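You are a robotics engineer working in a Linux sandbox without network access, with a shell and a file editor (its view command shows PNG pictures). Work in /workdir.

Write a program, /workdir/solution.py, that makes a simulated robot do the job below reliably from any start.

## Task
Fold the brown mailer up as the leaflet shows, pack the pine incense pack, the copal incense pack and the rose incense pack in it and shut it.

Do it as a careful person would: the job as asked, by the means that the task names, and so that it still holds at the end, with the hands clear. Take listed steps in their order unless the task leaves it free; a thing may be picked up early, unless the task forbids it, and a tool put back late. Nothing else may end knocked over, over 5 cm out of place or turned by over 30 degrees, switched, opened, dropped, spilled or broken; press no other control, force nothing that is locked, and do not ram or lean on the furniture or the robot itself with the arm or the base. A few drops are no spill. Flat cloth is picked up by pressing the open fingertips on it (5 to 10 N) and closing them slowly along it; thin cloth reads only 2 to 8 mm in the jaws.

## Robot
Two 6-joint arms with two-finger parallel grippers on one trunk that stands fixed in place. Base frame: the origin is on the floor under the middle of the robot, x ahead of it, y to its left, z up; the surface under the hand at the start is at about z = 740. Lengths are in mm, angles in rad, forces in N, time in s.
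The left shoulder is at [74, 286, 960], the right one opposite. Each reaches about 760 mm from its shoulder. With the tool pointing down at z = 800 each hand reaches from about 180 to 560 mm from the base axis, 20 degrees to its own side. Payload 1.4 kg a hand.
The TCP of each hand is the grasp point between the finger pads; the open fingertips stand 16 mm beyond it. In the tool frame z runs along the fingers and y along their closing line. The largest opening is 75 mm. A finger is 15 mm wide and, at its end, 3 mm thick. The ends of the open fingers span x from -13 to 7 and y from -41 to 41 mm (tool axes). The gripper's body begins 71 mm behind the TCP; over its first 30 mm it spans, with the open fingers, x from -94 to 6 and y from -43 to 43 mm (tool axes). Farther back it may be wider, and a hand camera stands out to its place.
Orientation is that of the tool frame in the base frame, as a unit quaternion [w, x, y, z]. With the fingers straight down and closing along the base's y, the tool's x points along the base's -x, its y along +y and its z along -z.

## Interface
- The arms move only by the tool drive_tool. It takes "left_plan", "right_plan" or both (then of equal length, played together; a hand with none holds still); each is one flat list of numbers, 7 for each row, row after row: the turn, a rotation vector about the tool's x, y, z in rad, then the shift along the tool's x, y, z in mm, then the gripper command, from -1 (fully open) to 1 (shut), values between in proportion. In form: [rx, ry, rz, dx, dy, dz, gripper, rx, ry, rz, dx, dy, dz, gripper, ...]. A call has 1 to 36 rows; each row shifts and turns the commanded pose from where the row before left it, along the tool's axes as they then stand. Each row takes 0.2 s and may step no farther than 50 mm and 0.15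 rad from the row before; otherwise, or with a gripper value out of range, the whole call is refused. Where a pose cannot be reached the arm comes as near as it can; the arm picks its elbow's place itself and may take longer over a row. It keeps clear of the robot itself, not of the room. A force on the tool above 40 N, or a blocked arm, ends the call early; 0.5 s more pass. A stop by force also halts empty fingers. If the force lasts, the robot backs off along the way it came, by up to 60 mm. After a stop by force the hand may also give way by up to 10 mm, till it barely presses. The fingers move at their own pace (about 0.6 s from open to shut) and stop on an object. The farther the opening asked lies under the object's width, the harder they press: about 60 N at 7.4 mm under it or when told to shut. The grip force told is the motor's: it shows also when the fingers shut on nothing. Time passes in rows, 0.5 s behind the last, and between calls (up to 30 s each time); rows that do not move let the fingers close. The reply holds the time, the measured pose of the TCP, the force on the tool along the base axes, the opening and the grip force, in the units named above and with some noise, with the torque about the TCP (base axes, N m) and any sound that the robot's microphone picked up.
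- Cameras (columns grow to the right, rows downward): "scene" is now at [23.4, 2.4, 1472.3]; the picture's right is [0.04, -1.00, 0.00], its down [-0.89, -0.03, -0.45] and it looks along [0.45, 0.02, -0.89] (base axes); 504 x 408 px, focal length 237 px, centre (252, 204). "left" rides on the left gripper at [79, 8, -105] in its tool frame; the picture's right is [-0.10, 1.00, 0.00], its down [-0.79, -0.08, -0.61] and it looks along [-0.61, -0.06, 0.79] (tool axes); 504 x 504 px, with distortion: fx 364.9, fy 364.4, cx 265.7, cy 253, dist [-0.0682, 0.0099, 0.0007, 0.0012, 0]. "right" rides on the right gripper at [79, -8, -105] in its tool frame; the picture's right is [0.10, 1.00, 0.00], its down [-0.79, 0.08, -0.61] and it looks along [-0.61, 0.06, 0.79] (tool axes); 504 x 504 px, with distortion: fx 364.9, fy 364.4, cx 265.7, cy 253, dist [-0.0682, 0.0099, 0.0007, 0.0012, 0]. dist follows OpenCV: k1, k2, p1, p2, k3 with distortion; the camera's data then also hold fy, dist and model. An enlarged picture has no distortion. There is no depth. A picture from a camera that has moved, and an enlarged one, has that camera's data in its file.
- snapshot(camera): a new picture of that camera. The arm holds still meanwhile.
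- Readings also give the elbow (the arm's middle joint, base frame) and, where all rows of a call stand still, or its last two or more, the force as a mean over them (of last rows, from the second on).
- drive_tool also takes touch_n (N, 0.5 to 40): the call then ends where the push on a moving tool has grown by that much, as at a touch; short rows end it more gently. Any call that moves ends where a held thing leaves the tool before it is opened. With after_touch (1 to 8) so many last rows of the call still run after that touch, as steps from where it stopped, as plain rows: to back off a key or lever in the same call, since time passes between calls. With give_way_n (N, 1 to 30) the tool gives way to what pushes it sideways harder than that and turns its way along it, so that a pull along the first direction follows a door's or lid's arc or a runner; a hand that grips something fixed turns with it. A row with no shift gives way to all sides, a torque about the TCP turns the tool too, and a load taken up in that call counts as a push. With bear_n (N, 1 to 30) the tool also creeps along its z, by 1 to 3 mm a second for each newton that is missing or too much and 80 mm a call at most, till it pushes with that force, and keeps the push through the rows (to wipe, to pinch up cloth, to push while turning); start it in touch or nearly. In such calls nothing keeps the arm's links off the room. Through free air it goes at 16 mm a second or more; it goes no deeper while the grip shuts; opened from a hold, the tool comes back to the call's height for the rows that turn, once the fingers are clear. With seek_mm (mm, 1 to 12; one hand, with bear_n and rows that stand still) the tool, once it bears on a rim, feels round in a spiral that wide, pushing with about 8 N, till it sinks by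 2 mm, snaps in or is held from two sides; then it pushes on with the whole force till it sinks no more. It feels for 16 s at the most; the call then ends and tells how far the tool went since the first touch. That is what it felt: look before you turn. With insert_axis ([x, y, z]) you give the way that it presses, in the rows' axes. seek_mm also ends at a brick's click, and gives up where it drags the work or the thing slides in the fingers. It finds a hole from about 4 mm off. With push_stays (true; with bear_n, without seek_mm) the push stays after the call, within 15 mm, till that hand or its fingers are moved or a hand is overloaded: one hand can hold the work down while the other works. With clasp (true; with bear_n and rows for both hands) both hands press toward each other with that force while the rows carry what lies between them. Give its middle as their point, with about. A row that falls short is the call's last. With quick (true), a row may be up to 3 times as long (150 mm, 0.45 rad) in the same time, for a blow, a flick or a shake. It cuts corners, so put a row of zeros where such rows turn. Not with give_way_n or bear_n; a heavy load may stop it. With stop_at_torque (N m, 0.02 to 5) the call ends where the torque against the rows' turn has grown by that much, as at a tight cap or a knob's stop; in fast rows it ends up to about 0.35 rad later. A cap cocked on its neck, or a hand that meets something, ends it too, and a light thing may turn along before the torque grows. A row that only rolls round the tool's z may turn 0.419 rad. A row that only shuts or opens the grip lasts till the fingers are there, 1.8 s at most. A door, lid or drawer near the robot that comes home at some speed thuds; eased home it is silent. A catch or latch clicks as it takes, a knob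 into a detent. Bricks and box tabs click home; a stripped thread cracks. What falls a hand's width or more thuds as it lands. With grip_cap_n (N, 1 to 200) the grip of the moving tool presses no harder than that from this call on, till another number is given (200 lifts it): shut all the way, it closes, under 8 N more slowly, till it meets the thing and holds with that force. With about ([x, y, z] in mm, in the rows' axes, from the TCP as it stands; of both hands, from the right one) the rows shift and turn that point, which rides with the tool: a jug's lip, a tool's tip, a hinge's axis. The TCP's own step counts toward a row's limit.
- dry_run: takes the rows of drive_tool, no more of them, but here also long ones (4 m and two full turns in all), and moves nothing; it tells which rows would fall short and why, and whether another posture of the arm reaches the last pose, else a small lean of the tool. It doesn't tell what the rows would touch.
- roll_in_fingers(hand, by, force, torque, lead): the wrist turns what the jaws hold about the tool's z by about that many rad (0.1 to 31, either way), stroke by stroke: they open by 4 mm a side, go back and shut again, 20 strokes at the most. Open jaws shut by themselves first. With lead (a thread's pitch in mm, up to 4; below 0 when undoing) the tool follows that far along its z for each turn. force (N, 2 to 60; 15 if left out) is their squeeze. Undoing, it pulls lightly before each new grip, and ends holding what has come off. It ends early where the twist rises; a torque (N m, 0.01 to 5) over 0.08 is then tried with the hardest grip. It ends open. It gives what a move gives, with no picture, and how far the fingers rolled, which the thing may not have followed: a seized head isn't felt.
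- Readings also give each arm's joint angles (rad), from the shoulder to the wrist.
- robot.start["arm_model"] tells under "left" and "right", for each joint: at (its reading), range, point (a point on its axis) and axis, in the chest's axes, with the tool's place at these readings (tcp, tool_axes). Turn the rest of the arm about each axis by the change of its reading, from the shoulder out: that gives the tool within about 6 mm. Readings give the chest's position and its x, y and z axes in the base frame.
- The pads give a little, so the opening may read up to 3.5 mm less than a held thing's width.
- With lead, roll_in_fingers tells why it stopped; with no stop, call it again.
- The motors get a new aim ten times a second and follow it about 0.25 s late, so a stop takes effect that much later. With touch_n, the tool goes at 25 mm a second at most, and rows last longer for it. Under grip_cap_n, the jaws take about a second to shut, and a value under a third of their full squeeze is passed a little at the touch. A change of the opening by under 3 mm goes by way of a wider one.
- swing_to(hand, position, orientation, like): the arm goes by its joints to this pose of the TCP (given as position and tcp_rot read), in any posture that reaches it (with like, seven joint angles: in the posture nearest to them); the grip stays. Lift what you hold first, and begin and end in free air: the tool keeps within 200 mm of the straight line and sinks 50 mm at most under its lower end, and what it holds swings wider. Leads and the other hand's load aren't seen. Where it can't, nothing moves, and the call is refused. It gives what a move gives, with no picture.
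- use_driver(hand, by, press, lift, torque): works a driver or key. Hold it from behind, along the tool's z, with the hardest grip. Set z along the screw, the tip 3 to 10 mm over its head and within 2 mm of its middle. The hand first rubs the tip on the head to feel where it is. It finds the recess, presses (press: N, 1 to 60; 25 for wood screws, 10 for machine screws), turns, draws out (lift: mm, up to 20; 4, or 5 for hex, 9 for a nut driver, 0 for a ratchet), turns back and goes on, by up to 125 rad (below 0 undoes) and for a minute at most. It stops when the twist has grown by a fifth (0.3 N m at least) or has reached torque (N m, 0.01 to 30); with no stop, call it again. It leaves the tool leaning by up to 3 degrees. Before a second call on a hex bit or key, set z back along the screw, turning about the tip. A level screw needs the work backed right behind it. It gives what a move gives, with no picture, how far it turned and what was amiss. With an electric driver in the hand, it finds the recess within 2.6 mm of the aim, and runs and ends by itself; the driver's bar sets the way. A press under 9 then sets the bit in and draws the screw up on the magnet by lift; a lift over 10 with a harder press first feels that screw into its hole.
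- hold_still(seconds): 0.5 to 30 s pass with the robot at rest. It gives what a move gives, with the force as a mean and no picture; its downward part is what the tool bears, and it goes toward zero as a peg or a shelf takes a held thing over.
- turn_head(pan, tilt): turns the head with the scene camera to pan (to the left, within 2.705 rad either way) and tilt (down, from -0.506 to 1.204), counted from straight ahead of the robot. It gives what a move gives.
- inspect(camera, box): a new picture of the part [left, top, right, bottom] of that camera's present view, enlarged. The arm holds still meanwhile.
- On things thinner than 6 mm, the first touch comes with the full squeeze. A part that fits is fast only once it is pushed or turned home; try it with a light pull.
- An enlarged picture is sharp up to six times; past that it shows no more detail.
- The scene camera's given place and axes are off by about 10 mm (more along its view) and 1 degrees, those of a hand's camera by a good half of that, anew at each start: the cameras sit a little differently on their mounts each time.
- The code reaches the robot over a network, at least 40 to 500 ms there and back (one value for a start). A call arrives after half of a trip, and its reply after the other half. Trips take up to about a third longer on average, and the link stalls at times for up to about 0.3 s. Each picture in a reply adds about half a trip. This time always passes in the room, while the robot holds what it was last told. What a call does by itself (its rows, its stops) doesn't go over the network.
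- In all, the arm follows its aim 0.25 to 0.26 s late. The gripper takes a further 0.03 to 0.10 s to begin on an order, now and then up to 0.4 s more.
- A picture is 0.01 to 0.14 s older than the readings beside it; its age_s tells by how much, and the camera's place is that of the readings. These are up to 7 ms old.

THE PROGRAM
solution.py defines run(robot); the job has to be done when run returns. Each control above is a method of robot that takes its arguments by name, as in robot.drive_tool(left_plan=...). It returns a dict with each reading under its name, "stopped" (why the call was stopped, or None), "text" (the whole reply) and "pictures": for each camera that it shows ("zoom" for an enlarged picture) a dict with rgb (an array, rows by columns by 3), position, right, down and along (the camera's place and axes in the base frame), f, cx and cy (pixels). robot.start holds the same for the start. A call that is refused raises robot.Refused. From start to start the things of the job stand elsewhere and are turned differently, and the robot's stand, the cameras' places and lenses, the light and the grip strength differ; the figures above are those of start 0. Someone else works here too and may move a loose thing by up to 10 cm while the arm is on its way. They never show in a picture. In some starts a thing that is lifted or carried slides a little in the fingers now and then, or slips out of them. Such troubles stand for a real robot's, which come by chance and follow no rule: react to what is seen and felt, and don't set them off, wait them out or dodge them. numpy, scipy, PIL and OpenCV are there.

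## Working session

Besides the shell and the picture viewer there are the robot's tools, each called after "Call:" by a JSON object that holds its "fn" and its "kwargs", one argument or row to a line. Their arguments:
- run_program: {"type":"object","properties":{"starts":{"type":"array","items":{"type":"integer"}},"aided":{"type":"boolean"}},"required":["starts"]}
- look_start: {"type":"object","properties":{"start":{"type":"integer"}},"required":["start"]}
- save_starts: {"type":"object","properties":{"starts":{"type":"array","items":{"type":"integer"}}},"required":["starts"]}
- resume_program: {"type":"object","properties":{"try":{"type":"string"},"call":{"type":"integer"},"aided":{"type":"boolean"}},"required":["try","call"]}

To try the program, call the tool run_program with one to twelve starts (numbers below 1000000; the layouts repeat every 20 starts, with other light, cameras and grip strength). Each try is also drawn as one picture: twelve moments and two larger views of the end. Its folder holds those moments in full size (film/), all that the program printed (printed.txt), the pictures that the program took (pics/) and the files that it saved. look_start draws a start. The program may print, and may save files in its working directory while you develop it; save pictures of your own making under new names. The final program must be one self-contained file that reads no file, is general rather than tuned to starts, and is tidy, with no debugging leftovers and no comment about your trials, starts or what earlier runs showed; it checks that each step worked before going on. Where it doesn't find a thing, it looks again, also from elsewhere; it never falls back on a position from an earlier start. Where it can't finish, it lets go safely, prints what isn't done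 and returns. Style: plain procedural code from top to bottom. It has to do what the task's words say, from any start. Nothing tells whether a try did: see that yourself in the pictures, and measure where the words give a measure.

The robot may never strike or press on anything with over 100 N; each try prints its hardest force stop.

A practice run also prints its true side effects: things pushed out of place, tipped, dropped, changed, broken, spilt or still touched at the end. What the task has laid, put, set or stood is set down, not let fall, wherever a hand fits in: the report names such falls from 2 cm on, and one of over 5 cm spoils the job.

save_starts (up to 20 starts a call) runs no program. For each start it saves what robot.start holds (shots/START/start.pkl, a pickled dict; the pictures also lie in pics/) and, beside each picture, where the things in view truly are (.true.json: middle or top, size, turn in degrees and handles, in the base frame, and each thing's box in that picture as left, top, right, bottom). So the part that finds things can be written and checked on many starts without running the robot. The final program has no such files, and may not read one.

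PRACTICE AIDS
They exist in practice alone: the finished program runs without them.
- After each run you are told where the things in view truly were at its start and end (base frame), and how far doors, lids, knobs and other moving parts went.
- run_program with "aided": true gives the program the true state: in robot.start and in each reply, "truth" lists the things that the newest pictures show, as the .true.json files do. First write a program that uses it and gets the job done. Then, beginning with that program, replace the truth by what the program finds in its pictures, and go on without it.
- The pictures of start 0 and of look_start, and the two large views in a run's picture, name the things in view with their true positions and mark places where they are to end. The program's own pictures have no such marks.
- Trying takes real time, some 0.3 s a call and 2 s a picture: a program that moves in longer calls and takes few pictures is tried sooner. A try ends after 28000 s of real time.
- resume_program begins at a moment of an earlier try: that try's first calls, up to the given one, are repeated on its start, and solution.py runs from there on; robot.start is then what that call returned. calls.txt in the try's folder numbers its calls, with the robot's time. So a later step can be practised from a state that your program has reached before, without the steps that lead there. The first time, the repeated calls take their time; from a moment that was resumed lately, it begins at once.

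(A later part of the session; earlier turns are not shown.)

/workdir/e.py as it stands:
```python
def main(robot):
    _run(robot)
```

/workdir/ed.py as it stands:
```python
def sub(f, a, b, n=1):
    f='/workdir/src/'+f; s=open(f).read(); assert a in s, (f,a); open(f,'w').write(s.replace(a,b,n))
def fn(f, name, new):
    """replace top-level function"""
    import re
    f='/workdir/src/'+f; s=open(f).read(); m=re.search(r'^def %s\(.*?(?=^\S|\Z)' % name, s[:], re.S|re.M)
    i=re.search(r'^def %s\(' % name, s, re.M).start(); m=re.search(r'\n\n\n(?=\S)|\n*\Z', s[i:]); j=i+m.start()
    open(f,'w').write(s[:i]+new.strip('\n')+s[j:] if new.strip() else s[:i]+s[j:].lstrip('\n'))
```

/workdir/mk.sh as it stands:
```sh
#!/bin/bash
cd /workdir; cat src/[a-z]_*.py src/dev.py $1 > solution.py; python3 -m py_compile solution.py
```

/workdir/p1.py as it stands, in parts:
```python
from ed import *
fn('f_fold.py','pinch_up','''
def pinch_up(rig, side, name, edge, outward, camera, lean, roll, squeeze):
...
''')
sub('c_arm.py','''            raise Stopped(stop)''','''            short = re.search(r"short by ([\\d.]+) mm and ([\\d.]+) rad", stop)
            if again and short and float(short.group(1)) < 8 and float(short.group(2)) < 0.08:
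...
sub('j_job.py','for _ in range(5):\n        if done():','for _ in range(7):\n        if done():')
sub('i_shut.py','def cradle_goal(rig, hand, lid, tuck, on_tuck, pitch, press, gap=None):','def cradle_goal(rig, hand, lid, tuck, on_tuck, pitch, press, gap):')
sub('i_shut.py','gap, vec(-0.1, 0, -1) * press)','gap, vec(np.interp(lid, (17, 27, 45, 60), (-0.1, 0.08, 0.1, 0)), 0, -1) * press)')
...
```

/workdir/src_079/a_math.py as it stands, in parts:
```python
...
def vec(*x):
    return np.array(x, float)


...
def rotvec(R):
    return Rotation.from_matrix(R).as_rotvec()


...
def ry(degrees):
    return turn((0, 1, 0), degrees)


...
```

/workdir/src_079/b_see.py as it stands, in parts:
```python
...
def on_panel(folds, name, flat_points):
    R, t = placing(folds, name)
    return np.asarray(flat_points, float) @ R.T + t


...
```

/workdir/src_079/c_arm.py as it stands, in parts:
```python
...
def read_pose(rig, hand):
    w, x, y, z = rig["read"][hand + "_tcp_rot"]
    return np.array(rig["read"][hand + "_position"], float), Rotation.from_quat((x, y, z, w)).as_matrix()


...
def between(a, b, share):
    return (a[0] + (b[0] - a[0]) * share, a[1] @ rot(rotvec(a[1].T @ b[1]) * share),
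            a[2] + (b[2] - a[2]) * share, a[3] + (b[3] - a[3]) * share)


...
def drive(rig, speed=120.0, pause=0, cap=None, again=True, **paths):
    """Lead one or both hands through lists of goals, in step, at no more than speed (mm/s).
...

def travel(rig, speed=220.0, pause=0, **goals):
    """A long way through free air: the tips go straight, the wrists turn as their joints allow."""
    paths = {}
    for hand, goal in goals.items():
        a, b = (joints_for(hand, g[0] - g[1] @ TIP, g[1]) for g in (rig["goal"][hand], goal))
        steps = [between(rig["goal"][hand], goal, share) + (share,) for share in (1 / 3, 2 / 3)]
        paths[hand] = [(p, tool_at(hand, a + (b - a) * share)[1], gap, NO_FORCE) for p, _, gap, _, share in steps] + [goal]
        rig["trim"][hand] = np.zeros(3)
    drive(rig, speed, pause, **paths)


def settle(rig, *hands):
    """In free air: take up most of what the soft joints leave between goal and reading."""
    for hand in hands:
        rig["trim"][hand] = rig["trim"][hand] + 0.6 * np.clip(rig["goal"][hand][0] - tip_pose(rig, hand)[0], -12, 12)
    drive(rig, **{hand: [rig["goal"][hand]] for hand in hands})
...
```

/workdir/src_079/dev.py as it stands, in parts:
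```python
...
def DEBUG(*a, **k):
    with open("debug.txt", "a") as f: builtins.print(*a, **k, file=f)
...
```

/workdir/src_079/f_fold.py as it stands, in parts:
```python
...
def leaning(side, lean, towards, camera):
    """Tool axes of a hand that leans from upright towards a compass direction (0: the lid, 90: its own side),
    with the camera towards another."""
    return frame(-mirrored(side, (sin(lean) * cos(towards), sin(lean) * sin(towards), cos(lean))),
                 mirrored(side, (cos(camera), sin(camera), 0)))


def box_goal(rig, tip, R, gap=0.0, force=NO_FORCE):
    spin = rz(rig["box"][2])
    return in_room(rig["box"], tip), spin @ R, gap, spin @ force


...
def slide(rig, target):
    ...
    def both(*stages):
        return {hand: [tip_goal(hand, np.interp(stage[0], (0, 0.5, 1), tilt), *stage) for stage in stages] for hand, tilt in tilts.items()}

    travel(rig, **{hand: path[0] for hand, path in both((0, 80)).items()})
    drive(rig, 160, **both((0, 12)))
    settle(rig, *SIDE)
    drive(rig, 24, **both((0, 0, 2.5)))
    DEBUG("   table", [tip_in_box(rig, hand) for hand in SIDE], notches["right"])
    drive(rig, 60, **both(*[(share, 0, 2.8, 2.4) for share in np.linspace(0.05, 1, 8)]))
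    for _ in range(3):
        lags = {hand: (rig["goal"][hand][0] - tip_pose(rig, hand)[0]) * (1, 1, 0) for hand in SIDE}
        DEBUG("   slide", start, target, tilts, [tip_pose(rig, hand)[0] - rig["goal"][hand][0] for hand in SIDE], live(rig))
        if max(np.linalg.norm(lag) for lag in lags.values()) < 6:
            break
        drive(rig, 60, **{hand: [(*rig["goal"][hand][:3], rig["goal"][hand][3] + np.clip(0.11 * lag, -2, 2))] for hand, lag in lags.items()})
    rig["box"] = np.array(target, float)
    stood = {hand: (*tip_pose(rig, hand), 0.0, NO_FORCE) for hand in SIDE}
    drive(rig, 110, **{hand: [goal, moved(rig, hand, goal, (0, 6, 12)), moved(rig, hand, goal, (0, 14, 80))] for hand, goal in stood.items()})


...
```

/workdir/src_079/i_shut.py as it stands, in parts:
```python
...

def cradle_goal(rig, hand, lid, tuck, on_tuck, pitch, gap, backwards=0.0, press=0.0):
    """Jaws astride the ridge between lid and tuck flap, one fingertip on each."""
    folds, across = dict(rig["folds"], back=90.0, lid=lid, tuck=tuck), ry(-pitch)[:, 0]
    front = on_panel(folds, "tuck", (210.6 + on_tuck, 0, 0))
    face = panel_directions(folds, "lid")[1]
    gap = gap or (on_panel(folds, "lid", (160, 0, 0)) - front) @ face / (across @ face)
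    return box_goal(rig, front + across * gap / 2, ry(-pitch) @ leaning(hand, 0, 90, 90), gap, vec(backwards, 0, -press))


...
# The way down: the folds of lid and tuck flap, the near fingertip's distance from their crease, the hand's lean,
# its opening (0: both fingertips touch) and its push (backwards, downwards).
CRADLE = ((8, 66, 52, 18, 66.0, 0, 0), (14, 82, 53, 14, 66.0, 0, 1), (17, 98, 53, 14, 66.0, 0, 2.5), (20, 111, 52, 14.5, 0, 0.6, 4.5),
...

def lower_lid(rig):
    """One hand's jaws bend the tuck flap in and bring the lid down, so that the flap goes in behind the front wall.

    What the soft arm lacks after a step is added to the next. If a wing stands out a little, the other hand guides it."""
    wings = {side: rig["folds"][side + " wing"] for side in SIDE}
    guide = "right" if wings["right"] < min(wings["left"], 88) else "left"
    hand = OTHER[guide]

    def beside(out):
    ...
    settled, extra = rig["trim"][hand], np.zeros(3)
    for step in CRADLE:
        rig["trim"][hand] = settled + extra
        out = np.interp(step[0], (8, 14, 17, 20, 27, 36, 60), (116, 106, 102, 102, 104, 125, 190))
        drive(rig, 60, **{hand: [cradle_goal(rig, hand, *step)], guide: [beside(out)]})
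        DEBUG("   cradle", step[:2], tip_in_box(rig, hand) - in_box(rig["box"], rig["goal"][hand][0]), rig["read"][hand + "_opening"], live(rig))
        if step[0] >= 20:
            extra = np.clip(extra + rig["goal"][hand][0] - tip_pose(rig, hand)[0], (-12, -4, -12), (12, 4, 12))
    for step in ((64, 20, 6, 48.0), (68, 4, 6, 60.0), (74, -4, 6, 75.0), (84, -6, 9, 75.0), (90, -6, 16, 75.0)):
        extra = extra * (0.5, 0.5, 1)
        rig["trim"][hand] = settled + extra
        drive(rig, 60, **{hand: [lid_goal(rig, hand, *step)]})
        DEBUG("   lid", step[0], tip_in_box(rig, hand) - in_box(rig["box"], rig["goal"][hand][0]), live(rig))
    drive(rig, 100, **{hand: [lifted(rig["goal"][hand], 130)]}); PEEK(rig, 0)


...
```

```bash
cd /workdir && cat > /tmp/p.py <<'E'
from ed import *
sub('c_arm.py','''    drive(rig, speed, pause, **paths)


def settle''','''    drive(rig, speed, pause, **paths)
    astray = {hand: [goal] for hand, goal in goals.items() if regain_aim(rig, hand)}
    if astray:
        drive(rig, speed / 2, pause, **astray)


def settle''')
sub('c_arm.py','''def travel(rig''','''def regain_aim(rig, hand):
    """A stop by force sets the robot's commanded pose anew, at times without a word; in free air the reading shows it."""
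    aim, read = (*rig["aim"][hand], 0, 0), (*read_pose(rig, hand), 0, 0)
    if np.linalg.norm(aim[0] - read[0]) < 20 and np.linalg.norm(rotvec(aim[1].T @ read[1])) < 0.042:
        return False
    DEBUG("   astray", hand, aim[0] - read[0], 1000 * rotvec(aim[1].T @ read[1]))
    rig["aim"][hand] = between(aim, read, 0.8)[:2]
    return True


def travel(rig''')
sub('f_fold.py','drive(rig, 60, **both(*[(share','drive(rig, 60, pause=2, **both(*[(share')
sub('f_fold.py','        drive(rig, 60, **{hand: [(*rig["goal"]','        drive(rig, 60, pause=2, **{hand: [(*rig["goal"]')
fn('i_shut.py','cradle_goal','''def cradle_goal(rig, hand, lid, tuck, on_tuck, pitch, gap, backwards=0.0, press=0.0):
    """Jaws astride the ridge between lid and tuck flap, the near fingertip on the flap."""
    front = on_panel(dict(rig["folds"], back=90.0, lid=lid, tuck=tuck), "tuck", (210.6 + on_tuck, 0, 0))
    return box_goal(rig, front + ry(-pitch)[:, 0] * gap / 2, ry(-pitch) @ leaning(hand, 0, 90, 90), gap, vec(backwards, 0, -press))
''')
s=open('src/i_shut.py').read()
a=s.index('# its opening (0: both'); b=s.index('def lower_lid')
s=s[:a]+'''# its opening and its push (backwards, downwards).
CRADLE = ((8, 66, 52, 18, 66, 0, 0), (14, 82, 53, 14, 66, 0, 1), (17, 98, 53, 14, 66, 0, 2.5), (20, 111, 52, 14.5, 49, 0.6, 4.5),
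          (25, 116, 52, 18, 49, 0.8, 5), (31, 116, 52, 22, 49, 1, 5.2), (37, 116, 51, 26, 49, 1, 5.4), (43, 116, 50.5, 30, 49, 1.2, 5.6),
          (49, 116, 47, 33, 45, 1.2, 5.8), (55, 115, 44, 35, 45, 1, 5.8), (61, 113, 41, 35, 45, 0.5, 5.8))


'''+s[b:]
s=s.replace('((64, 20, 6, 48.0), (68, 4, 6, 60.0)','((64, 20, 6, 45.0), (68, 4, 6, 61.0)')
open('src/i_shut.py','w').write(s)
E
PYTHONPATH=. python3 /tmp/p.py && diff -r src src_079; ./mk.sh ef.py && python3 fake.py 300 -20 0 0 | tail -20
```

```text
diff -r src/c_arm.py src_079/c_arm.py
247,256d246
< def regain_aim(rig, hand):
<     """A stop by force sets the robot's commanded pose anew, at times without a word; in free air the reading shows it."""
<     aim, read = (*rig["aim"][hand], 0, 0), (*read_pose(rig, hand), 0, 0)
<     if np.linalg.norm(aim[0] - read[0]) < 20 and np.linalg.norm(rotvec(aim[1].T @ read[1])) < 0.042:
<         return False
<     DEBUG("   astray", hand, aim[0] - read[0], 1000 * rotvec(aim[1].T @ read[1]))
<     rig["aim"][hand] = between(aim, read, 0.8)[:2]
<     return True
< 
< 
266,268d255
<     astray = {hand: [goal] for hand, goal in goals.items() if regain_aim(rig, hand)}
<     if astray:
<         drive(rig, speed / 2, pause, **astray)
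diff -r src/f_fold.py src_079/f_fold.py
131c131
<     drive(rig, 60, pause=2, **both(*[(share, 0, 2.8, 2.4) for share in np.linspace(0.05, 1, 8)]))
---
>     drive(rig, 60, **both(*[(share, 0, 2.8, 2.4) for share in np.linspace(0.05, 1, 8)]))
137c137
<         drive(rig, 60, pause=2, **{hand: [(*rig["goal"][hand][:3], rig["goal"][hand][3] + np.clip(0.11 * lag, -2, 2))] for hand, lag in lags.items()})
---
>         drive(rig, 60, **{hand: [(*rig["goal"][hand][:3], rig["goal"][hand][3] + np.clip(0.11 * lag, -2, 2))] for hand, lag in lags.items()})
diff -r src/i_shut.py src_079/i_shut.py
104,106c104,109
<     """Jaws astride the ridge between lid and tuck flap, the near fingertip on the flap."""
<     front = on_panel(dict(rig["folds"], back=90.0, lid=lid, tuck=tuck), "tuck", (210.6 + on_tuck, 0, 0))
<     return box_goal(rig, front + ry(-pitch)[:, 0] * gap / 2, ry(-pitch) @ leaning(hand, 0, 90, 90), gap, vec(backwards, 0, -press))
---
>     """Jaws astride the ridge between lid and tuck flap, one fingertip on each."""
>     folds, across = dict(rig["folds"], back=90.0, lid=lid, tuck=tuck), ry(-pitch)[:, 0]
>     front = on_panel(folds, "tuck", (210.6 + on_tuck, 0, 0))
>     face = panel_directions(folds, "lid")[1]
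>     gap = gap or (on_panel(folds, "lid", (160, 0, 0)) - front) @ face / (across @ face)
>     return box_goal(rig, front + across * gap / 2, ry(-pitch) @ leaning(hand, 0, 90, 90), gap, vec(backwards, 0, -press))
117,120c120,123
< # its opening and its push (backwards, downwards).
< CRADLE = ((8, 66, 52, 18, 66, 0, 0), (14, 82, 53, 14, 66, 0, 1), (17, 98, 53, 14, 66, 0, 2.5), (20, 111, 52, 14.5, 49, 0.6, 4.5),
<           (25, 116, 52, 18, 49, 0.8, 5), (31, 116, 52, 22, 49, 1, 5.2), (37, 116, 51, 26, 49, 1, 5.4), (43, 116, 50.5, 30, 49, 1.2, 5.6),
<           (49, 116, 47, 33, 45, 1.2, 5.8), (55, 115, 44, 35, 45, 1, 5.8), (61, 113, 41, 35, 45, 0.5, 5.8))
---
> # its opening (0: both fingertips touch) and its push (backwards, downwards).
> CRADLE = ((8, 66, 52, 18, 66.0, 0, 0), (14, 82, 53, 14, 66.0, 0, 1), (17, 98, 53, 14, 66.0, 0, 2.5), (20, 111, 52, 14.5, 0, 0.6, 4.5),
>           (25, 116, 52, 18, 0, 0.8, 5), (31, 116, 52, 21, 0, 1, 5.2), (37, 116, 51, 26, 0, 1, 5.4), (43, 116, 50, 30, 0, 1.2, 5.6),
>           (49, 116, 47, 33, 0, 1.2, 5.8), (55, 115, 43, 35, 0, 1, 5.8), (61, 113, 39, 35, 0, 0.5, 5.8))
146c149
<     for step in ((64, 20, 6, 45.0), (68, 4, 6, 61.0), (74, -4, 6, 75.0), (84, -6, 9, 75.0), (90, -6, 16, 75.0)):
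---
>     for step in ((64, 20, 6, 48.0), (68, 4, 6, 60.0), (74, -4, 6, 75.0), (84, -6, 9, 75.0), (90, -6, 16, 75.0)):
  ?? fold_wing:1797 with_front_held:1767 | lpanel 2 finger73/left wing @3/4
  ?? grip:619 fold_wing:1798 | lpanel 2 rail/left wing @0/2
  ?? fold_wing:1800 with_front_held:1767 | lpanel 2 finger73/left wing @0/6
  ?? fold_wing:1803 with_front_held:1767 | lreach 3 J6 @1/2
  ?? with_front_held:1769 attempt:1925 | lreach 3 J6 @0/9
  ?? stand_aside:1012 review:1932 | lreach 3 J6 @0/2
== folding the tuck flap 579
  ?? fold_tuck:1827 with_front_held:1767 | lreach 5 J5 @2/10
  ?? fold_tuck:1827 with_front_held:1767 | lreach -15 J4 @8/10
== lowering the lid 619
  ?? travel:641 lower_lid:1870 | lreach -0 J6 @17/18
  ?? lower_lid:1871 attempt:1925 | lreach -0 J6 @1/2
  ?? lower_lid:1877 attempt:1925 | lreach -0 J6 @0/2; rpanel -1 finger59/tuck @1/2
  ?? lower_lid:1877 attempt:1925 | lreach -0 J6 @0/1
  ?? lower_lid:1884 attempt:1925 | lreach -0 J6 @0/4; rpanel -0 rail/tuck @3/4
  ?? lower_lid:1884 attempt:1925 | lreach -0 J6 @0/2; rpanel -5 rail/tuck @1/2
  ?? stand_aside:1012 review:1932 | lreach -0 J6 @0/5
== front {'lid': 92, 'front': 81} 650
== front {'lid': 92, 'front': 90} 689
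fake ok, 689 s, 379 calls
```

```bash
cd /workdir && cat src/a_math.py src/b_see.py
```

```text
"""Fold a roll-end mailer with two arms, pack three incense packs in it and shut it."""
import re
from itertools import islice

import cv2
import numpy as np
from scipy.ndimage import map_coordinates
from scipy.optimize import least_squares
from scipy.spatial.transform import Rotation

# ---------------------------------------------------------------- geometry (mm, degrees)

TABLE = 740.0
SIDE = {"left": 1, "right": -1}
OTHER = {"left": "right", "right": "left"}
DOWN = np.diag([-1.0, 1.0, -1.0])
TIP = np.array([0.0, 0.0, 16.0])


def vec(*x):
    return np.array(x, float)


def unit(v):
    v = np.asarray(v, float)
    return v / np.linalg.norm(v, axis=-1, keepdims=True)


def rot(w):
    return cv2.Rodrigues(np.asarray(w, float))[0]


def rotvec(R):
    return Rotation.from_matrix(R).as_rotvec()


def turn(axis, degrees):
    return rot(unit(axis) * np.radians(degrees))


def rx(degrees):
    return turn((1, 0, 0), degrees)


def ry(degrees):
    return turn((0, 1, 0), degrees)


def rz(degrees):
    return turn((0, 0, 1), degrees)


def cos(degrees):
    return np.cos(np.radians(degrees))


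def sin(degrees):
    return np.sin(np.radians(degrees))


def frame(z, x):
    """Tool axes with the fingers along z and the camera side towards x."""
    z = unit(z)
    x = unit(np.asarray(x, float) - z * (z @ x))
    return np.c_[x, np.cross(z, x), z]


# ---------------------------------------------------------------- arm kinematics

JOINT_POINT = np.array([[0, 0, 0], [20, 0, 0], [20, 0, 264], [-40, 0, 509], [-79.5, 0, 583], [-40, 0, 583]])
JOINT_AXIS = np.array([[0, 0, 1], [0, 1, 0], [0, 1, 0], [0, 1, 0], [1, 0, 0], [0, 0, 1]], float)
JOINT_LOW = vec(-2.58, -1.535, 0.035, -1.535, -1.535, -2.059)
JOINT_HIGH = vec(2.58, 2.059, 3.054, 1.535, 1.535, 2.059)
LINK_MASS = ((1, (20, 0, 132), 1.5), (2, (-35, 0, 385), 1.0), (3, (-60, 0, 560), 0.5),
             (4, (-45, 0, 590), 0.4), (5, (-40, 0, 660), 0.7))
WRIST_TO_TCP = vec(44, 0, 166.25)


def shoulder(hand):
    return vec(60, 300 * SIDE[hand], 960)


def joints_for(hand, p, R):
    """Joint angles (zero: arm straight up) for a TCP pose; beyond reach, the stretched arm."""
    w = p - R @ WRIST_TO_TCP - shoulder(hand)
    swing = np.arctan2(w[1], w[0])
    local = rot((0, 0, -swing)) @ R
    yaw = -np.arcsin(np.clip(local[1, 2], -1, 1))
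    pitch = (np.arctan2(local[0, 2], local[2, 2]) + 0.5) % (2 * np.pi) - 0.5
    rest = (rot((0, pitch, 0)) @ rot((yaw, 0, 0))).T @ local
    x = np.hypot(w[0], w[1]) - 20 - 74 * np.sin(pitch)
    z = w[2] - 74 * np.cos(pitch)
    upper, fore = 264, np.hypot(60, 245)
    bend = np.arccos(np.clip((x * x + z * z - upper ** 2 - fore ** 2) / (2 * upper * fore), -1, 1))
    lift = np.arctan2(x, z) - np.arctan2(fore * np.sin(bend), upper + fore * np.cos(bend))
    elbow = bend + np.arctan2(60, 245)
    return vec(swing, lift, elbow, pitch - lift - elbow, yaw, np.arctan2(rest[1, 0], rest[0, 0]))


def reach_margin(hand, p, R):
    """How far (rad) the nearest joint is from its end; the stretched elbow counts as an end."""
    q = joints_for(hand, p, R)
    return min((q - JOINT_LOW).min(), (JOINT_HIGH - q).min(), q[2] - 0.45)


# Balls (centre in tool axes from the fingertips, radius) that stand for the hand behind its fingers.
HAND_BALLS = np.array([(x, y, -102, 17) for x in (-8, -80) for y in (-30, 30)]
                      + [(85, 0, -129, 22), (-44, 0, -150, 32), (-44, 0, -185, 45)], float)


def room_margin(tip, R):
    """How far the hand is from the table and from the robot's own plate, which overhangs the table."""
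    x, _, z = (tip + HAND_BALLS[:, :3] @ R.T).T
    return (np.minimum(np.maximum(x - 162, z - 852), z - TABLE) - HAND_BALLS[:, 3]).min()


def links_at(hand, q):
    R, t, links = np.eye(3), shoulder(hand), []
    for point, axis, angle in zip(JOINT_POINT, JOINT_AXIS, q):
        step = rot(axis * angle)
        t = t + R @ (point - step @ point)
        R = R @ step
        links.append((R, t))
    return links


def tool_at(hand, q):
    R, t = links_at(hand, q)[-1]
    return t + R @ (JOINT_POINT[5] + WRIST_TO_TCP), R


def weight_torques(hand, q):
    links = links_at(hand, q)
    points = np.array([t + R @ p for (R, t), p in zip(links, JOINT_POINT)])
    axes = np.array([R @ a for (R, _), a in zip(links, JOINT_AXIS)])
    torque = np.zeros(6)
    for k, centre, mass in LINK_MASS:
        arm = links[k][1] + links[k][0] @ centre - points[:k + 1]
        torque[:k + 1] += 9.81e-3 * mass * (arm[:, 0] * axes[:k + 1, 1] - arm[:, 1] * axes[:k + 1, 0])
    return torque


# ---------------------------------------------------------------- pictures

def view_of(picture):
    """A picture as a camera (place p, axes R, lens) with its brightness and colour maps."""
    rgb = picture["rgb"].astype(np.float32)
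    soft = np.log(cv2.GaussianBlur(rgb, (0, 0), 1.2) + 4)
    red, warm = soft[..., 0] - soft[..., 1], soft[..., 0] - soft[..., 2]
    brown = (warm > np.percentile(warm, 88)) & (soft[..., 0] > 3.5)
    return {"p": np.array(picture["position"], float),
            "R": np.c_[picture["right"], picture["down"], picture["along"]],
            "f": vec(picture["f"], picture.get("fy", picture["f"])),
            "c": vec(picture["cx"], picture["cy"]) - 0.5,
            "dist": picture.get("dist", np.zeros(5)),
            "rgb": picture["rgb"],
            "light": np.log(cv2.GaussianBlur(rgb[..., 0], (0, 0), 0.6) + 25),
            "red": red - np.median(red[brown]),
            "warm": warm - np.median(warm[brown])}


def project(view, points):
    d = (points - view["p"]) @ view["R"]
    depth = np.maximum(d[..., 2], 1.0)
    x, y = np.clip(d[..., 0] / depth, -1.5, 1.5), np.clip(d[..., 1] / depth, -1.5, 1.5)
    k1, k2, p1, p2 = view["dist"][:4]
    r = x * x + y * y
    k = 1 + k1 * r + k2 * r * r
    bent = np.stack([x * k + 2 * p1 * x * y + p2 * (r + 2 * x * x),
                     y * k + p1 * (r + 2 * y * y) + 2 * p2 * x * y], -1)
    return bent * view["f"] + view["c"]


def rays(view, pixels):
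    lens = np.array([[view["f"][0], 0, view["c"][0]], [0, view["f"][1], view["c"][1]], [0, 0, 1]])
    flat = cv2.undistortPoints(np.asarray(pixels, float).reshape(-1, 1, 2), lens, np.asarray(view["dist"], float))[:, 0]
    return np.c_[flat, np.ones(len(flat))] @ view["R"].T


def on_plane(view, pixels, z):
    d = rays(view, pixels)
    return view["p"] + d * ((z - view["p"][2]) / d[:, 2:])


def sample(image, pixels, outside=np.nan):
    return map_coordinates(image, [pixels[..., 1], pixels[..., 0]], order=1, cval=outside)


def shifted(view, x):
    """The view with its camera turned by x[:3] and moved by x[3:]."""
    return dict(view, R=rot(x[:3]) @ view["R"], p=view["p"] + x[3:6])


def card_map(view):
    """+1 where a pixel is card brown, -1 where it is table green, 0 elsewhere."""
    card = (view["red"] > -0.12) & (view["warm"] > -0.2)
    return card.astype(np.float32) - (view["red"] < -0.29)


# ---------------------------------------------------------------- the mailer
# Box axes: x from the front wall to the lid, y to the left, z up, origin under the floor's middle.
# A panel is (parent, a point of its crease, its direction away from the crease, its outline), all as laid flat.

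CARD = 3.0


def mailer_panels():
    def whole(half):
        return half + [(x, -y) for x, y in half[::-1]]

    panels = {
        "floor": (None, (0, 0), (1, 0), whole([(-47.5, 113.3), (47.5, 113.3)])),
        "front": ("floor", (-47.5, 0), (-1, 0), whole([(-107.5, 2), (-118.5, 11), (-118.5, 110), (-47.5, 110)])),
        "back": ("floor", (47.5, 0), (1, 0), whole([(47.5, 110), (118.7, 110)])),
        "lid": ("back", (118.7, 0), (1, 0), whole([(118.7, 102), (210.6, 102)])),
        "tuck": ("lid", (210.6, 0), (1, 0), whole([(210.6, 97.5), (255, 97), (265, 94.3), (272.5, 87), (275.5, 77)]))}
    ear = [(51.5, 110), (51.5, 149.5), (55, 153), (101.5, 153), (116, 128), (116.5, 110)]
    wing = [(121.5, 102), (121.5, 110), (124.5, 117), (132.5, 133.5), (144.5, 149.5), (160, 164), (182, 164), (203.5, 102)]
    for side, s in SIDE.items():
        for name, parent, crease, outline in (
                ("front ear", "front", 110, [(-x, y) for x, y in ear[::-1]]),
                ("back ear", "back", 110, ear),
                ("wing", "lid", 102, wing),
                ("outer", "floor", 113.3, [(-49, 113.3), (-49, 184.4), (49, 184.4), (49, 113.3)]),
                ("top", side + " outer", 184.4, [(-49, 184.4), (-49, 191.1), (49, 191.1), (49, 184.4)]),
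                ("inner", side + " top", 191.1, [(-44.8, 191.1), (-42, 260), (42, 260), (44.8, 191.1)])):
            panels[side + " " + name] = (parent, (0, s * crease), (0, s), [(x, s * y) for x, y in outline[::s]])
    return panels


PANELS = mailer_panels()
FLAT = dict.fromkeys(PANELS, 0.0)


def placings(folds):
    """For each panel, the turn and shift that take it from its flat place to where the folds (degrees) put it."""
    placed = {"floor": (np.eye(3), np.zeros(3))}
    for name, (parent, crease, outward, _) in PANELS.items():
        if parent:
            R, t = placed[parent]
            step, crease = rot(np.radians(folds[name]) * vec(outward[1], -outward[0], 0)), vec(*crease, CARD / 2)
            placed[name] = R @ step, t + R @ (crease - step @ crease)
    return placed


def placing(folds, name):
    return placings(folds)[name]


def on_panel(folds, name, flat_points):
    R, t = placing(folds, name)
    return np.asarray(flat_points, float) @ R.T + t


def panel_directions(folds, name):
    """A panel's direction away from its crease, and the way that it moves as it is folded further."""
    R, _ = placing(folds, name)
    return R @ (*PANELS[name][2], 0), R[:, 2]


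HALF_OUTLINE = np.array([
    (-118.5, 11), (-118.5, 110), (-116.5, 110), (-116, 128), (-101.5, 153), (-55, 153), (-51.5, 149.5),
    (-49, 155), (-49, 184.4), (-44.8, 184.4), (-42, 260), (42, 260), (44.8, 184.4), (49, 184.4), (49, 155),
    (51.5, 149.5), (55, 153), (101.5, 153), (116, 128), (116.5, 110), (121.5, 110), (124.5, 117),
    (132.5, 133.5), (144.5, 149.5), (160, 164), (182, 164), (203.5, 102), (210.6, 102), (210.6, 97.5),
    (255, 97), (265, 94.3), (272.5, 87), (275.5, 77), (275.5, 0)])


def outline_points(step=5.0):
    """Points on the top edge of the flat blank, and their outward normals."""
    points, normals = [], []
    for a, b in zip(HALF_OUTLINE[:-1], HALF_OUTLINE[1:]):
        length = np.linalg.norm(b - a)
        tx, ty = (b - a) / length
        for s in np.arange(3, length - 2.9, step) if length > 9 else ():
            x, y = a + vec(tx, ty) * s
            if y < 259 or abs(x) > 13:
                points += [(x, y, CARD), (x, -y, CARD)]
                normals += [(-ty, tx, 0), (-ty, -tx, 0)]
    return np.array(points), np.array(normals)


def in_room(box, points):
    """Box coordinates to the room's, for a box at (x, y, turn)."""
    return np.asarray(points, float) @ rz(box[2]).T + (box[0], box[1], TABLE)


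def in_box(box, points):
    return (np.asarray(points, float) - (box[0], box[1], TABLE)) @ rz(box[2])


def outline_edges(view, box, reach):
    """Where the blank's outline meets the table in the picture: points, pixels and normals."""
    local, outward = outline_points()
    points, outward = in_room(box, local), outward @ rz(box[2]).T
    at = project(view, points)
    along = unit(project(view, points + np.cross((0, 0, 1), outward)) - at + 1e-9)
    across = project(view, points + outward) - at
    across = unit(across - along * (across * along).sum(1, keepdims=True) + 1e-9)
    steps = np.arange(-reach - 5, reach + 5.1, 0.5)
    line = at[:, None] + across[:, None] * steps[None, :, None]
    light, kind = np.exp(sample(view["light"], line)), sample(card_map(view), line, 0)
    drop = np.nan_to_num(light[:, 9:-11] - light[:, 11:-9])
    fits = np.where((kind[:, 3:-17] > 0.5) & (kind[:, 20:] < -0.5), drop, 0)
    rows, best = np.arange(len(at)), fits.argmax(1)
    found = (fits[rows, best] > 6) & (best > 0) & (best < drop.shape[1] - 1)
    best = np.clip(best, 1, drop.shape[1] - 2)
    a, b, c = drop[rows, best - 1], drop[rows, best], drop[rows, best + 1]
    offset = steps[10:-10][best] + 0.5 * np.clip(0.5 * (a - c) / np.minimum(a - 2 * b + c, -1e-6), -1, 1)
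    return local[found], (at + across * offset[:, None])[found], across[found]


def edge_misses(view, box, edges):
    local, pixels, across = edges
    return ((project(view, in_room(box, local)) - pixels) * across).sum(1)


def outline_score(view, kinds, box, margin=7):
    local, outward = outline_points(12)
    inner, outer = in_room(box, local - margin * outward), in_room(box, local + margin * outward)
    return (sample(kinds, project(view, inner), 0) - sample(kinds, project(view, outer), 0)).mean() / 2


def search_blank(view):
    """Rough place of the flat blank in a view from above, and how well it matches."""
    xs, ys = np.arange(0, 900, 4.0), np.arange(-600, 600, 4.0)
    grid = np.stack(np.broadcast_arrays(xs[None], ys[:, None], TABLE), -1)
    kinds = sample(card_map(view), project(view, grid), 0).astype(np.float32)
    whole = np.r_[HALF_OUTLINE, HALF_OUTLINE[::-1] * (1, -1)]
    best = (-1, None)
    for degrees in range(-50, 51, 2):
        shape = np.zeros((161, 161), np.uint8)
        cv2.fillPoly(shape, [np.round(whole @ rz(degrees)[:2, :2].T / 4 + 80).astype(np.int32)], 1)
        rim = cv2.dilate(shape, np.ones((9, 9), np.uint8)) - shape
        core = shape - cv2.erode(shape, np.ones((9, 9), np.uint8))
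        match = cv2.filter2D(kinds, -1, (core / core.sum() - rim / rim.sum()).astype(np.float32) / 2,
                             borderType=cv2.BORDER_CONSTANT)
        row, column = np.unravel_index(match.argmax(), match.shape)
        if match[row, column] > best[0]:
            best = (match[row, column], vec(xs[column], ys[row], degrees))
    return best


def fit_blank(view, box, reaches=(12, 6, 3)):
    """Place of the flat blank seen by a camera whose pose is known, and the number of matching points."""
    for reach in reaches:
        edges = outline_edges(view, box, reach)
        if len(edges[0]) < 20:
            return box, 0
        box = least_squares(lambda b: edge_misses(view, b, edges), box, loss="cauchy", f_scale=reach / 5).x
    return box, int((abs(edge_misses(view, box, edges)) < 1).sum())


def fit_camera(view, box, rough):
    """Edges of the blank in a view whose camera pose is uncertain; None if they don't match."""
    x = np.zeros(6)
    if rough:
        local, outward = outline_points(10)
        pair = in_room(box, np.stack([local - 6 * outward, local + 6 * outward]))
        kinds, best = card_map(view), -np.inf
        moves = np.stack(np.meshgrid(*[np.arange(-72, 73, 4.0)] * 2), -1).reshape(-1, 1, 1, 2)
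        for roll in np.radians(np.arange(-10, 11, 2.5)):
            seen = sample(kinds, project(shifted(view, np.r_[view["R"][:, 2] * roll, 0, 0, 0]), pair) + moves, 0)
            score = (seen[:, 0] - seen[:, 1]).sum(1)
            if score.max() > best:
                best, (du, dv) = score.max(), moves[score.argmax(), 0, 0] / view["f"]
                x[:3] = view["R"] @ (0.9 * dv, -0.9 * du, roll)
    for reach in (16, 10, 5, 3, 3):
        edges = outline_edges(shifted(view, x), box, reach)
        if len(edges[0]) < 40:
            return None
        x = least_squares(lambda x: np.r_[edge_misses(shifted(view, x), box, edges), x[:3] * 3 * reach, x[3:] * reach / 60],
                          x, loss="cauchy", f_scale=reach / 6, x_scale=[0.01] * 3 + [3] * 3).x
    close = abs(edge_misses(shifted(view, x), box, edges)) < 1
    return (x, tuple(part[close] for part in edges)) if close.sum() >= 40 and close.mean() > 0.7 else None
```

```bash
cd /workdir && ./mk.sh e.py && cp -r src src_080
```

```text
(no output)
```

Call:
{"fn": "run_program", "kwargs": {
  "starts": [200,202,203,205,208,209,210,213,215,216,217,219],
  "aided": true
}}

```text
start 200: the program ran to its end; ended at 1035 s after 515 calls; force stops 1, the hardest at 40 N; side effects: none; picture: runs/080_start200/film.png
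truly, at the start (base frame, mm): brown mailer middle [307.0, -18.0, 741.0], turned -89.0 degrees; pine incense pack middle [286.0, 317.0, 748.0], turned -98.0 degrees; brown mailer inside top [311.0, -18.0, 743.0], turned -89.0 degrees; copal incense pack middle [499.0, -243.0, 748.0], turned -89.0 degrees; rose incense pack middle [408.0, -350.0, 748.0], turned 74.0 degrees; brown mailer right inner wall middle [309.0, -243.0, 741.0], turned to -0.0 degrees (shut 90.0, open 0.0); brown mailer right wall top middle [309.0, -205.0, 741.0], turned to -0.0 degrees (shut 90.0, open 0.0); brown mailer right outer wall middle [309.0, -167.0, 741.0], turned to -0.0 degrees (shut 90.0, open 0.0); brown mailer right back ear middle [390.0, -147.0, 741.0], turned to 0.0 degrees (shut 90.0, open 0.0); brown mailer right front ear middle [227.0, -149.0, 741.0], turned to -0.0 degrees (shut 90.0, open 0.0); brown mailer left front ear middle [224.0, 112.0, 741.0], turned to -0.0 degrees (shut 90.0, open 0.0); brown mailer left outer wall middle [305.0, 131.0, 741.0], turned to -0.0 degrees (shut 90.0, open 0.0); brown mailer front wall middle [224.0, -19.0, 741.0], turned to -0.0 degrees (shut 90.0, open 0.0); brown mailer left wall top middle [305.0, 170.0, 741.0], turned to -0.0 degrees (shut 90.0, open 0.0); brown mailer right lid wing middle [471.0, -144.0, 741.0], turned to 0.0 degrees (shut 90.0, open 0.0); brown mailer left back ear middle [387.0, 114.0, 741.0], turned to 0.0 degrees (shut 90.0, open 0.0)
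truly, at the end (base frame, mm): brown mailer middle [370.0, 8.0, 741.0], turned -95.0 degrees; pine incense pack middle [383.0, 7.0, 751.0], turned 176.0 degrees; mould wall middle [327.0, -505.0, 763.0], turned -90.0 degrees; mould wall middle [358.0, -505.0, 763.0], turned -90.0 degrees; mould wall middle [296.0, -505.0, 763.0], turned -90.0 degrees; rammer middle [396.0, -505.0, 771.0], turned -90.0 degrees; mould wall middle [265.0, -505.0, 763.0], turned -90.0 degrees; parts rack middle [370.0, -505.0, 749.0], turned -90.0 degrees; rammer middle [436.0, -505.0, 771.0], turned -90.0 degrees; brown mailer right wall top middle [361.0, -102.0, 813.0], turned to 86.3 degrees (shut 90.0, open 0.0); brown mailer left wall top middle [379.0, 118.0, 813.0], turned to 87.2 degrees (shut 90.0, open 0.0); rammer middle [476.0, -505.0, 771.0], turned -90.0 degrees; brown mailer left front ear middle [348.0, 121.0, 778.0], turned to 89.3 degrees (shut 90.0, open 0.0); brown mailer right outer wall middle [361.0, -105.0, 777.0], turned to 89.6 degrees (shut 90.0, open 0.0); brown mailer left outer wall middle [379.0, 122.0, 777.0], turned to 89.6 degrees (shut 90.0, open 0.0); brown mailer right front ear middle [330.0, -99.0, 778.0], turned to 89.3 degrees (shut 90.0, open 0.0)
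truly, parts that move: brown mailer right inner wall turns from 90 (shut) to 0 (open) degrees: -0 at the start, -0 to 145.6 on the way, 93.1 at the end; brown mailer right wall top turns from 90 (shut) to 0 (open) degrees: -0 at the start, -1.4 to 89.3 on the way, 86.3 at the end; brown mailer right outer wall turns from 90 (shut) to 0 (open) degrees: -0 at the start, -0.1 to 90.2 on the way, 89.6 at the end; brown mailer right back ear turns from 90 (shut) to 0 (open) degrees: 0 at the start, 0 to 117.9 on the way, 89.4 at the end; brown mailer right front ear turns from 90 (shut) to 0 (open) degrees: -0 at the start, -0 to 118.1 on the way, 89.3 at the end; brown mailer left front ear turns from 90 (shut) to 0 (open) degrees: -0 at the start, -0.1 to 109.8 on the way, 89.3 at the end; brown mailer left outer wall turns from 90 (shut) to 0 (open) degrees: -0 at the start, -0.1 to 91.1 on the way, 89.6 at the end; brown mailer front wall turns from 90 (shut) to 0 (open) degrees: -0 at the start, -0 to 107.9 on the way, 82.8 at the end
The mailer is folded, packed and shut.

start 202: the program ran to its end; ended at 1006 s after 508 calls; force stops 1, the hardest at 40 N; side effects: none; picture: runs/080_start202/film.png
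truly, at the start (base frame, mm): brown mailer middle [278.0, -76.0, 741.0], turned -118.0 degrees; pine incense pack middle [237.0, 232.0, 748.0], turned -112.0 degrees; brown mailer inside top [282.0, -78.0, 743.0], turned -118.0 degrees; copal incense pack middle [495.0, -312.0, 748.0], turned 92.0 degrees; rose incense pack middle [464.0, -369.0, 748.0], turned -91.0 degrees; brown mailer right lid wing middle [364.0, -265.0, 741.0], turned to 0.0 degrees (shut 90.0, open 0.0); brown mailer front wall middle [205.0, -38.0, 741.0], turned to -0.0 degrees (shut 90.0, open 0.0); brown mailer left front ear middle [267.0, 77.0, 741.0], turned to -0.0 degrees (shut 90.0, open 0.0); brown mailer left outer wall middle [347.0, 56.0, 741.0], turned to -0.0 degrees (shut 90.0, open 0.0); brown mailer left wall top middle [365.0, 90.0, 741.0], turned to -0.0 degrees (shut 90.0, open 0.0); brown mailer right back ear middle [290.0, -230.0, 741.0], turned to 0.0 degrees (shut 90.0, open 0.0); brown mailer back wall middle [352.0, -115.0, 741.0], turned to -0.0 degrees (shut 90.0, open 0.0); brown mailer left back ear middle [411.0, 2.0, 741.0], turned to 0.0 degrees (shut 90.0, open 0.0); brown mailer left inner wall middle [383.0, 124.0, 741.0], turned to -0.0 degrees (shut 90.0, open 0.0); brown mailer tuck flap middle [493.0, -188.0, 741.0], turned to -0.0 degrees (shut 90.0, open 0.0); brown mailer lid middle [424.0, -152.0, 741.0], turned to -0.0 degrees (shut 90.0, open 0.0)
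truly, at the end (base frame, mm): brown mailer middle [311.0, -55.0, 741.0], turned -93.0 degrees; pine incense pack middle [338.0, -62.0, 751.0], turned 177.0 degrees; brown mailer inside top [315.0, -55.0, 743.0], turned -93.0 degrees; copal incense pack middle [339.0, -56.0, 767.0], turned 176.0 degrees; rose incense pack middle [340.0, -54.0, 783.0], turned -4.0 degrees; brown mailer right lid wing middle [332.0, -157.0, 854.0], turned to 93.8 degrees (shut 90.0, open 0.0); brown mailer right wall top middle [305.0, -165.0, 813.0], turned to 84.0 degrees (shut 90.0, open 0.0); brown mailer right back ear middle [336.0, -167.0, 778.0], turned to 89.3 degrees (shut 90.0, open 0.0); brown mailer right outer wall middle [305.0, -169.0, 777.0], turned to 89.5 degrees (shut 90.0, open 0.0); brown mailer right inner wall middle [305.0, -161.0, 779.0], turned to 95.4 degrees (shut 90.0, open 0.0); brown mailer right front ear middle [273.0, -163.0, 778.0], turned to 89.3 degrees (shut 90.0, open 0.0); mould wall middle [327.0, -555.0, 763.0], turned -90.0 degrees; mould wall middle [358.0, -555.0, 763.0], turned -90.0 degrees; mould wall middle [296.0, -555.0, 763.0], turned -90.0 degrees; rammer middle [396.0, -555.0, 771.0], turned -90.0 degrees; mould wall middle [265.0, -555.0, 763.0], turned -90.0 degrees
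truly, parts that move: brown mailer right lid wing turns from 90 (shut) to 0 (open) degrees: 0 at the start, 0 to 172 on the way, 93.8 at the end; brown mailer front wall turns from 90 (shut) to 0 (open) degrees: -0 at the start, -0 to 110.9 on the way, 81.5 at the end; brown mailer left front ear turns from 90 (shut) to 0 (open) degrees: -0 at the start, -3.7 to 120.3 on the way, 89.3 at the end; brown mailer left outer wall turns from 90 (shut) to 0 (open) degrees: -0 at the start, -0.2 to 90.5 on the way, 89.5 at the end; brown mailer left wall top turns from 90 (shut) to 0 (open) degrees: -0 at the start, -1.8 to 90.7 on the way, 86.6 at the end; brown mailer right back ear turns from 90 (shut) to 0 (open) degrees: 0 at the start, 0 to 113.4 on the way, 89.3 at the end; brown mailer back wall turns from 90 (shut) to 0 (open) degrees: -0 at the start, -0.7 to 106.2 on the way, 83.2 at the end; brown mailer left back ear turns from 90 (shut) to 0 (open) degrees: 0 at the start, -1.2 to 126.6 on the way, 89.3 at the end
Stopped: the tuck flap didn't go in behind the front wall
Not done: shutting the lid

start 203: the program ran to its end; ended at 931 s after 493 calls; force stops 2, the hardest at 40 N; side effects: none; picture: runs/080_start203/film.png
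truly, at the start (base frame, mm): brown mailer middle [362.0, -10.0, 741.0], turned -93.0 degrees; pine incense pack middle [450.0, 313.0, 748.0], turned -72.0 degrees; brown mailer inside top [366.0, -10.0, 743.0], turned -93.0 degrees; copal incense pack middle [530.0, -226.0, 748.0], turned -79.0 degrees; rose incense pack middle [392.0, -311.0, 748.0], turned -89.0 degrees; brown mailer left front ear middle [286.0, 124.0, 741.0], turned to -0.0 degrees (shut 90.0, open 0.0); mould wall middle [315.0, -455.0, 763.0], turned -90.0 degrees; mould wall middle [346.0, -455.0, 763.0], turned -90.0 degrees; brown mailer left outer wall middle [369.0, 139.0, 741.0], turned to -0.0 degrees (shut 90.0, open 0.0); mould wall middle [377.0, -455.0, 763.0], turned -90.0 degrees; brown mailer left wall top middle [370.0, 177.0, 741.0], turned to -0.0 degrees (shut 90.0, open 0.0); brown mailer front wall middle [279.0, -6.0, 741.0], turned to -0.0 degrees (shut 90.0, open 0.0); mould wall middle [408.0, -455.0, 763.0], turned -90.0 degrees; brown mailer left back ear middle [449.0, 117.0, 741.0], turned to 0.0 degrees (shut 90.0, open 0.0); brown mailer left inner wall middle [372.0, 215.0, 741.0], turned to -0.0 degrees (shut 90.0, open 0.0); rammer middle [446.0, -455.0, 771.0], turned -90.0 degrees
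truly, at the end (base frame, mm): brown mailer middle [368.0, -2.0, 741.0], turned -96.0 degrees; pine incense pack middle [377.0, -2.0, 751.0], turned 173.0 degrees; mould wall middle [315.0, -455.0, 763.0], turned -90.0 degrees; mould wall middle [346.0, -455.0, 763.0], turned -90.0 degrees; mould wall middle [377.0, -455.0, 763.0], turned -90.0 degrees; mould wall middle [408.0, -455.0, 763.0], turned -90.0 degrees; parts rack middle [420.0, -455.0, 749.0], turned -90.0 degrees; rammer middle [446.0, -455.0, 771.0], turned -90.0 degrees; rammer middle [486.0, -455.0, 771.0], turned -90.0 degrees; brown mailer right wall top middle [357.0, -112.0, 813.0], turned to 86.2 degrees (shut 90.0, open 0.0); brown mailer left wall top middle [380.0, 108.0, 813.0], turned to 88.3 degrees (shut 90.0, open 0.0); brown mailer right outer wall middle [356.0, -115.0, 777.0], turned to 89.6 degrees (shut 90.0, open 0.0); brown mailer left front ear middle [350.0, 111.0, 777.0], turned to 89.4 degrees (shut 90.0, open 0.0); brown mailer right front ear middle [327.0, -108.0, 777.0], turned to 89.4 degrees (shut 90.0, open 0.0); rammer middle [526.0, -455.0, 771.0], turned -90.0 degrees; brown mailer left outer wall middle [380.0, 111.0, 777.0], turned to 89.6 degrees (shut 90.0, open 0.0)
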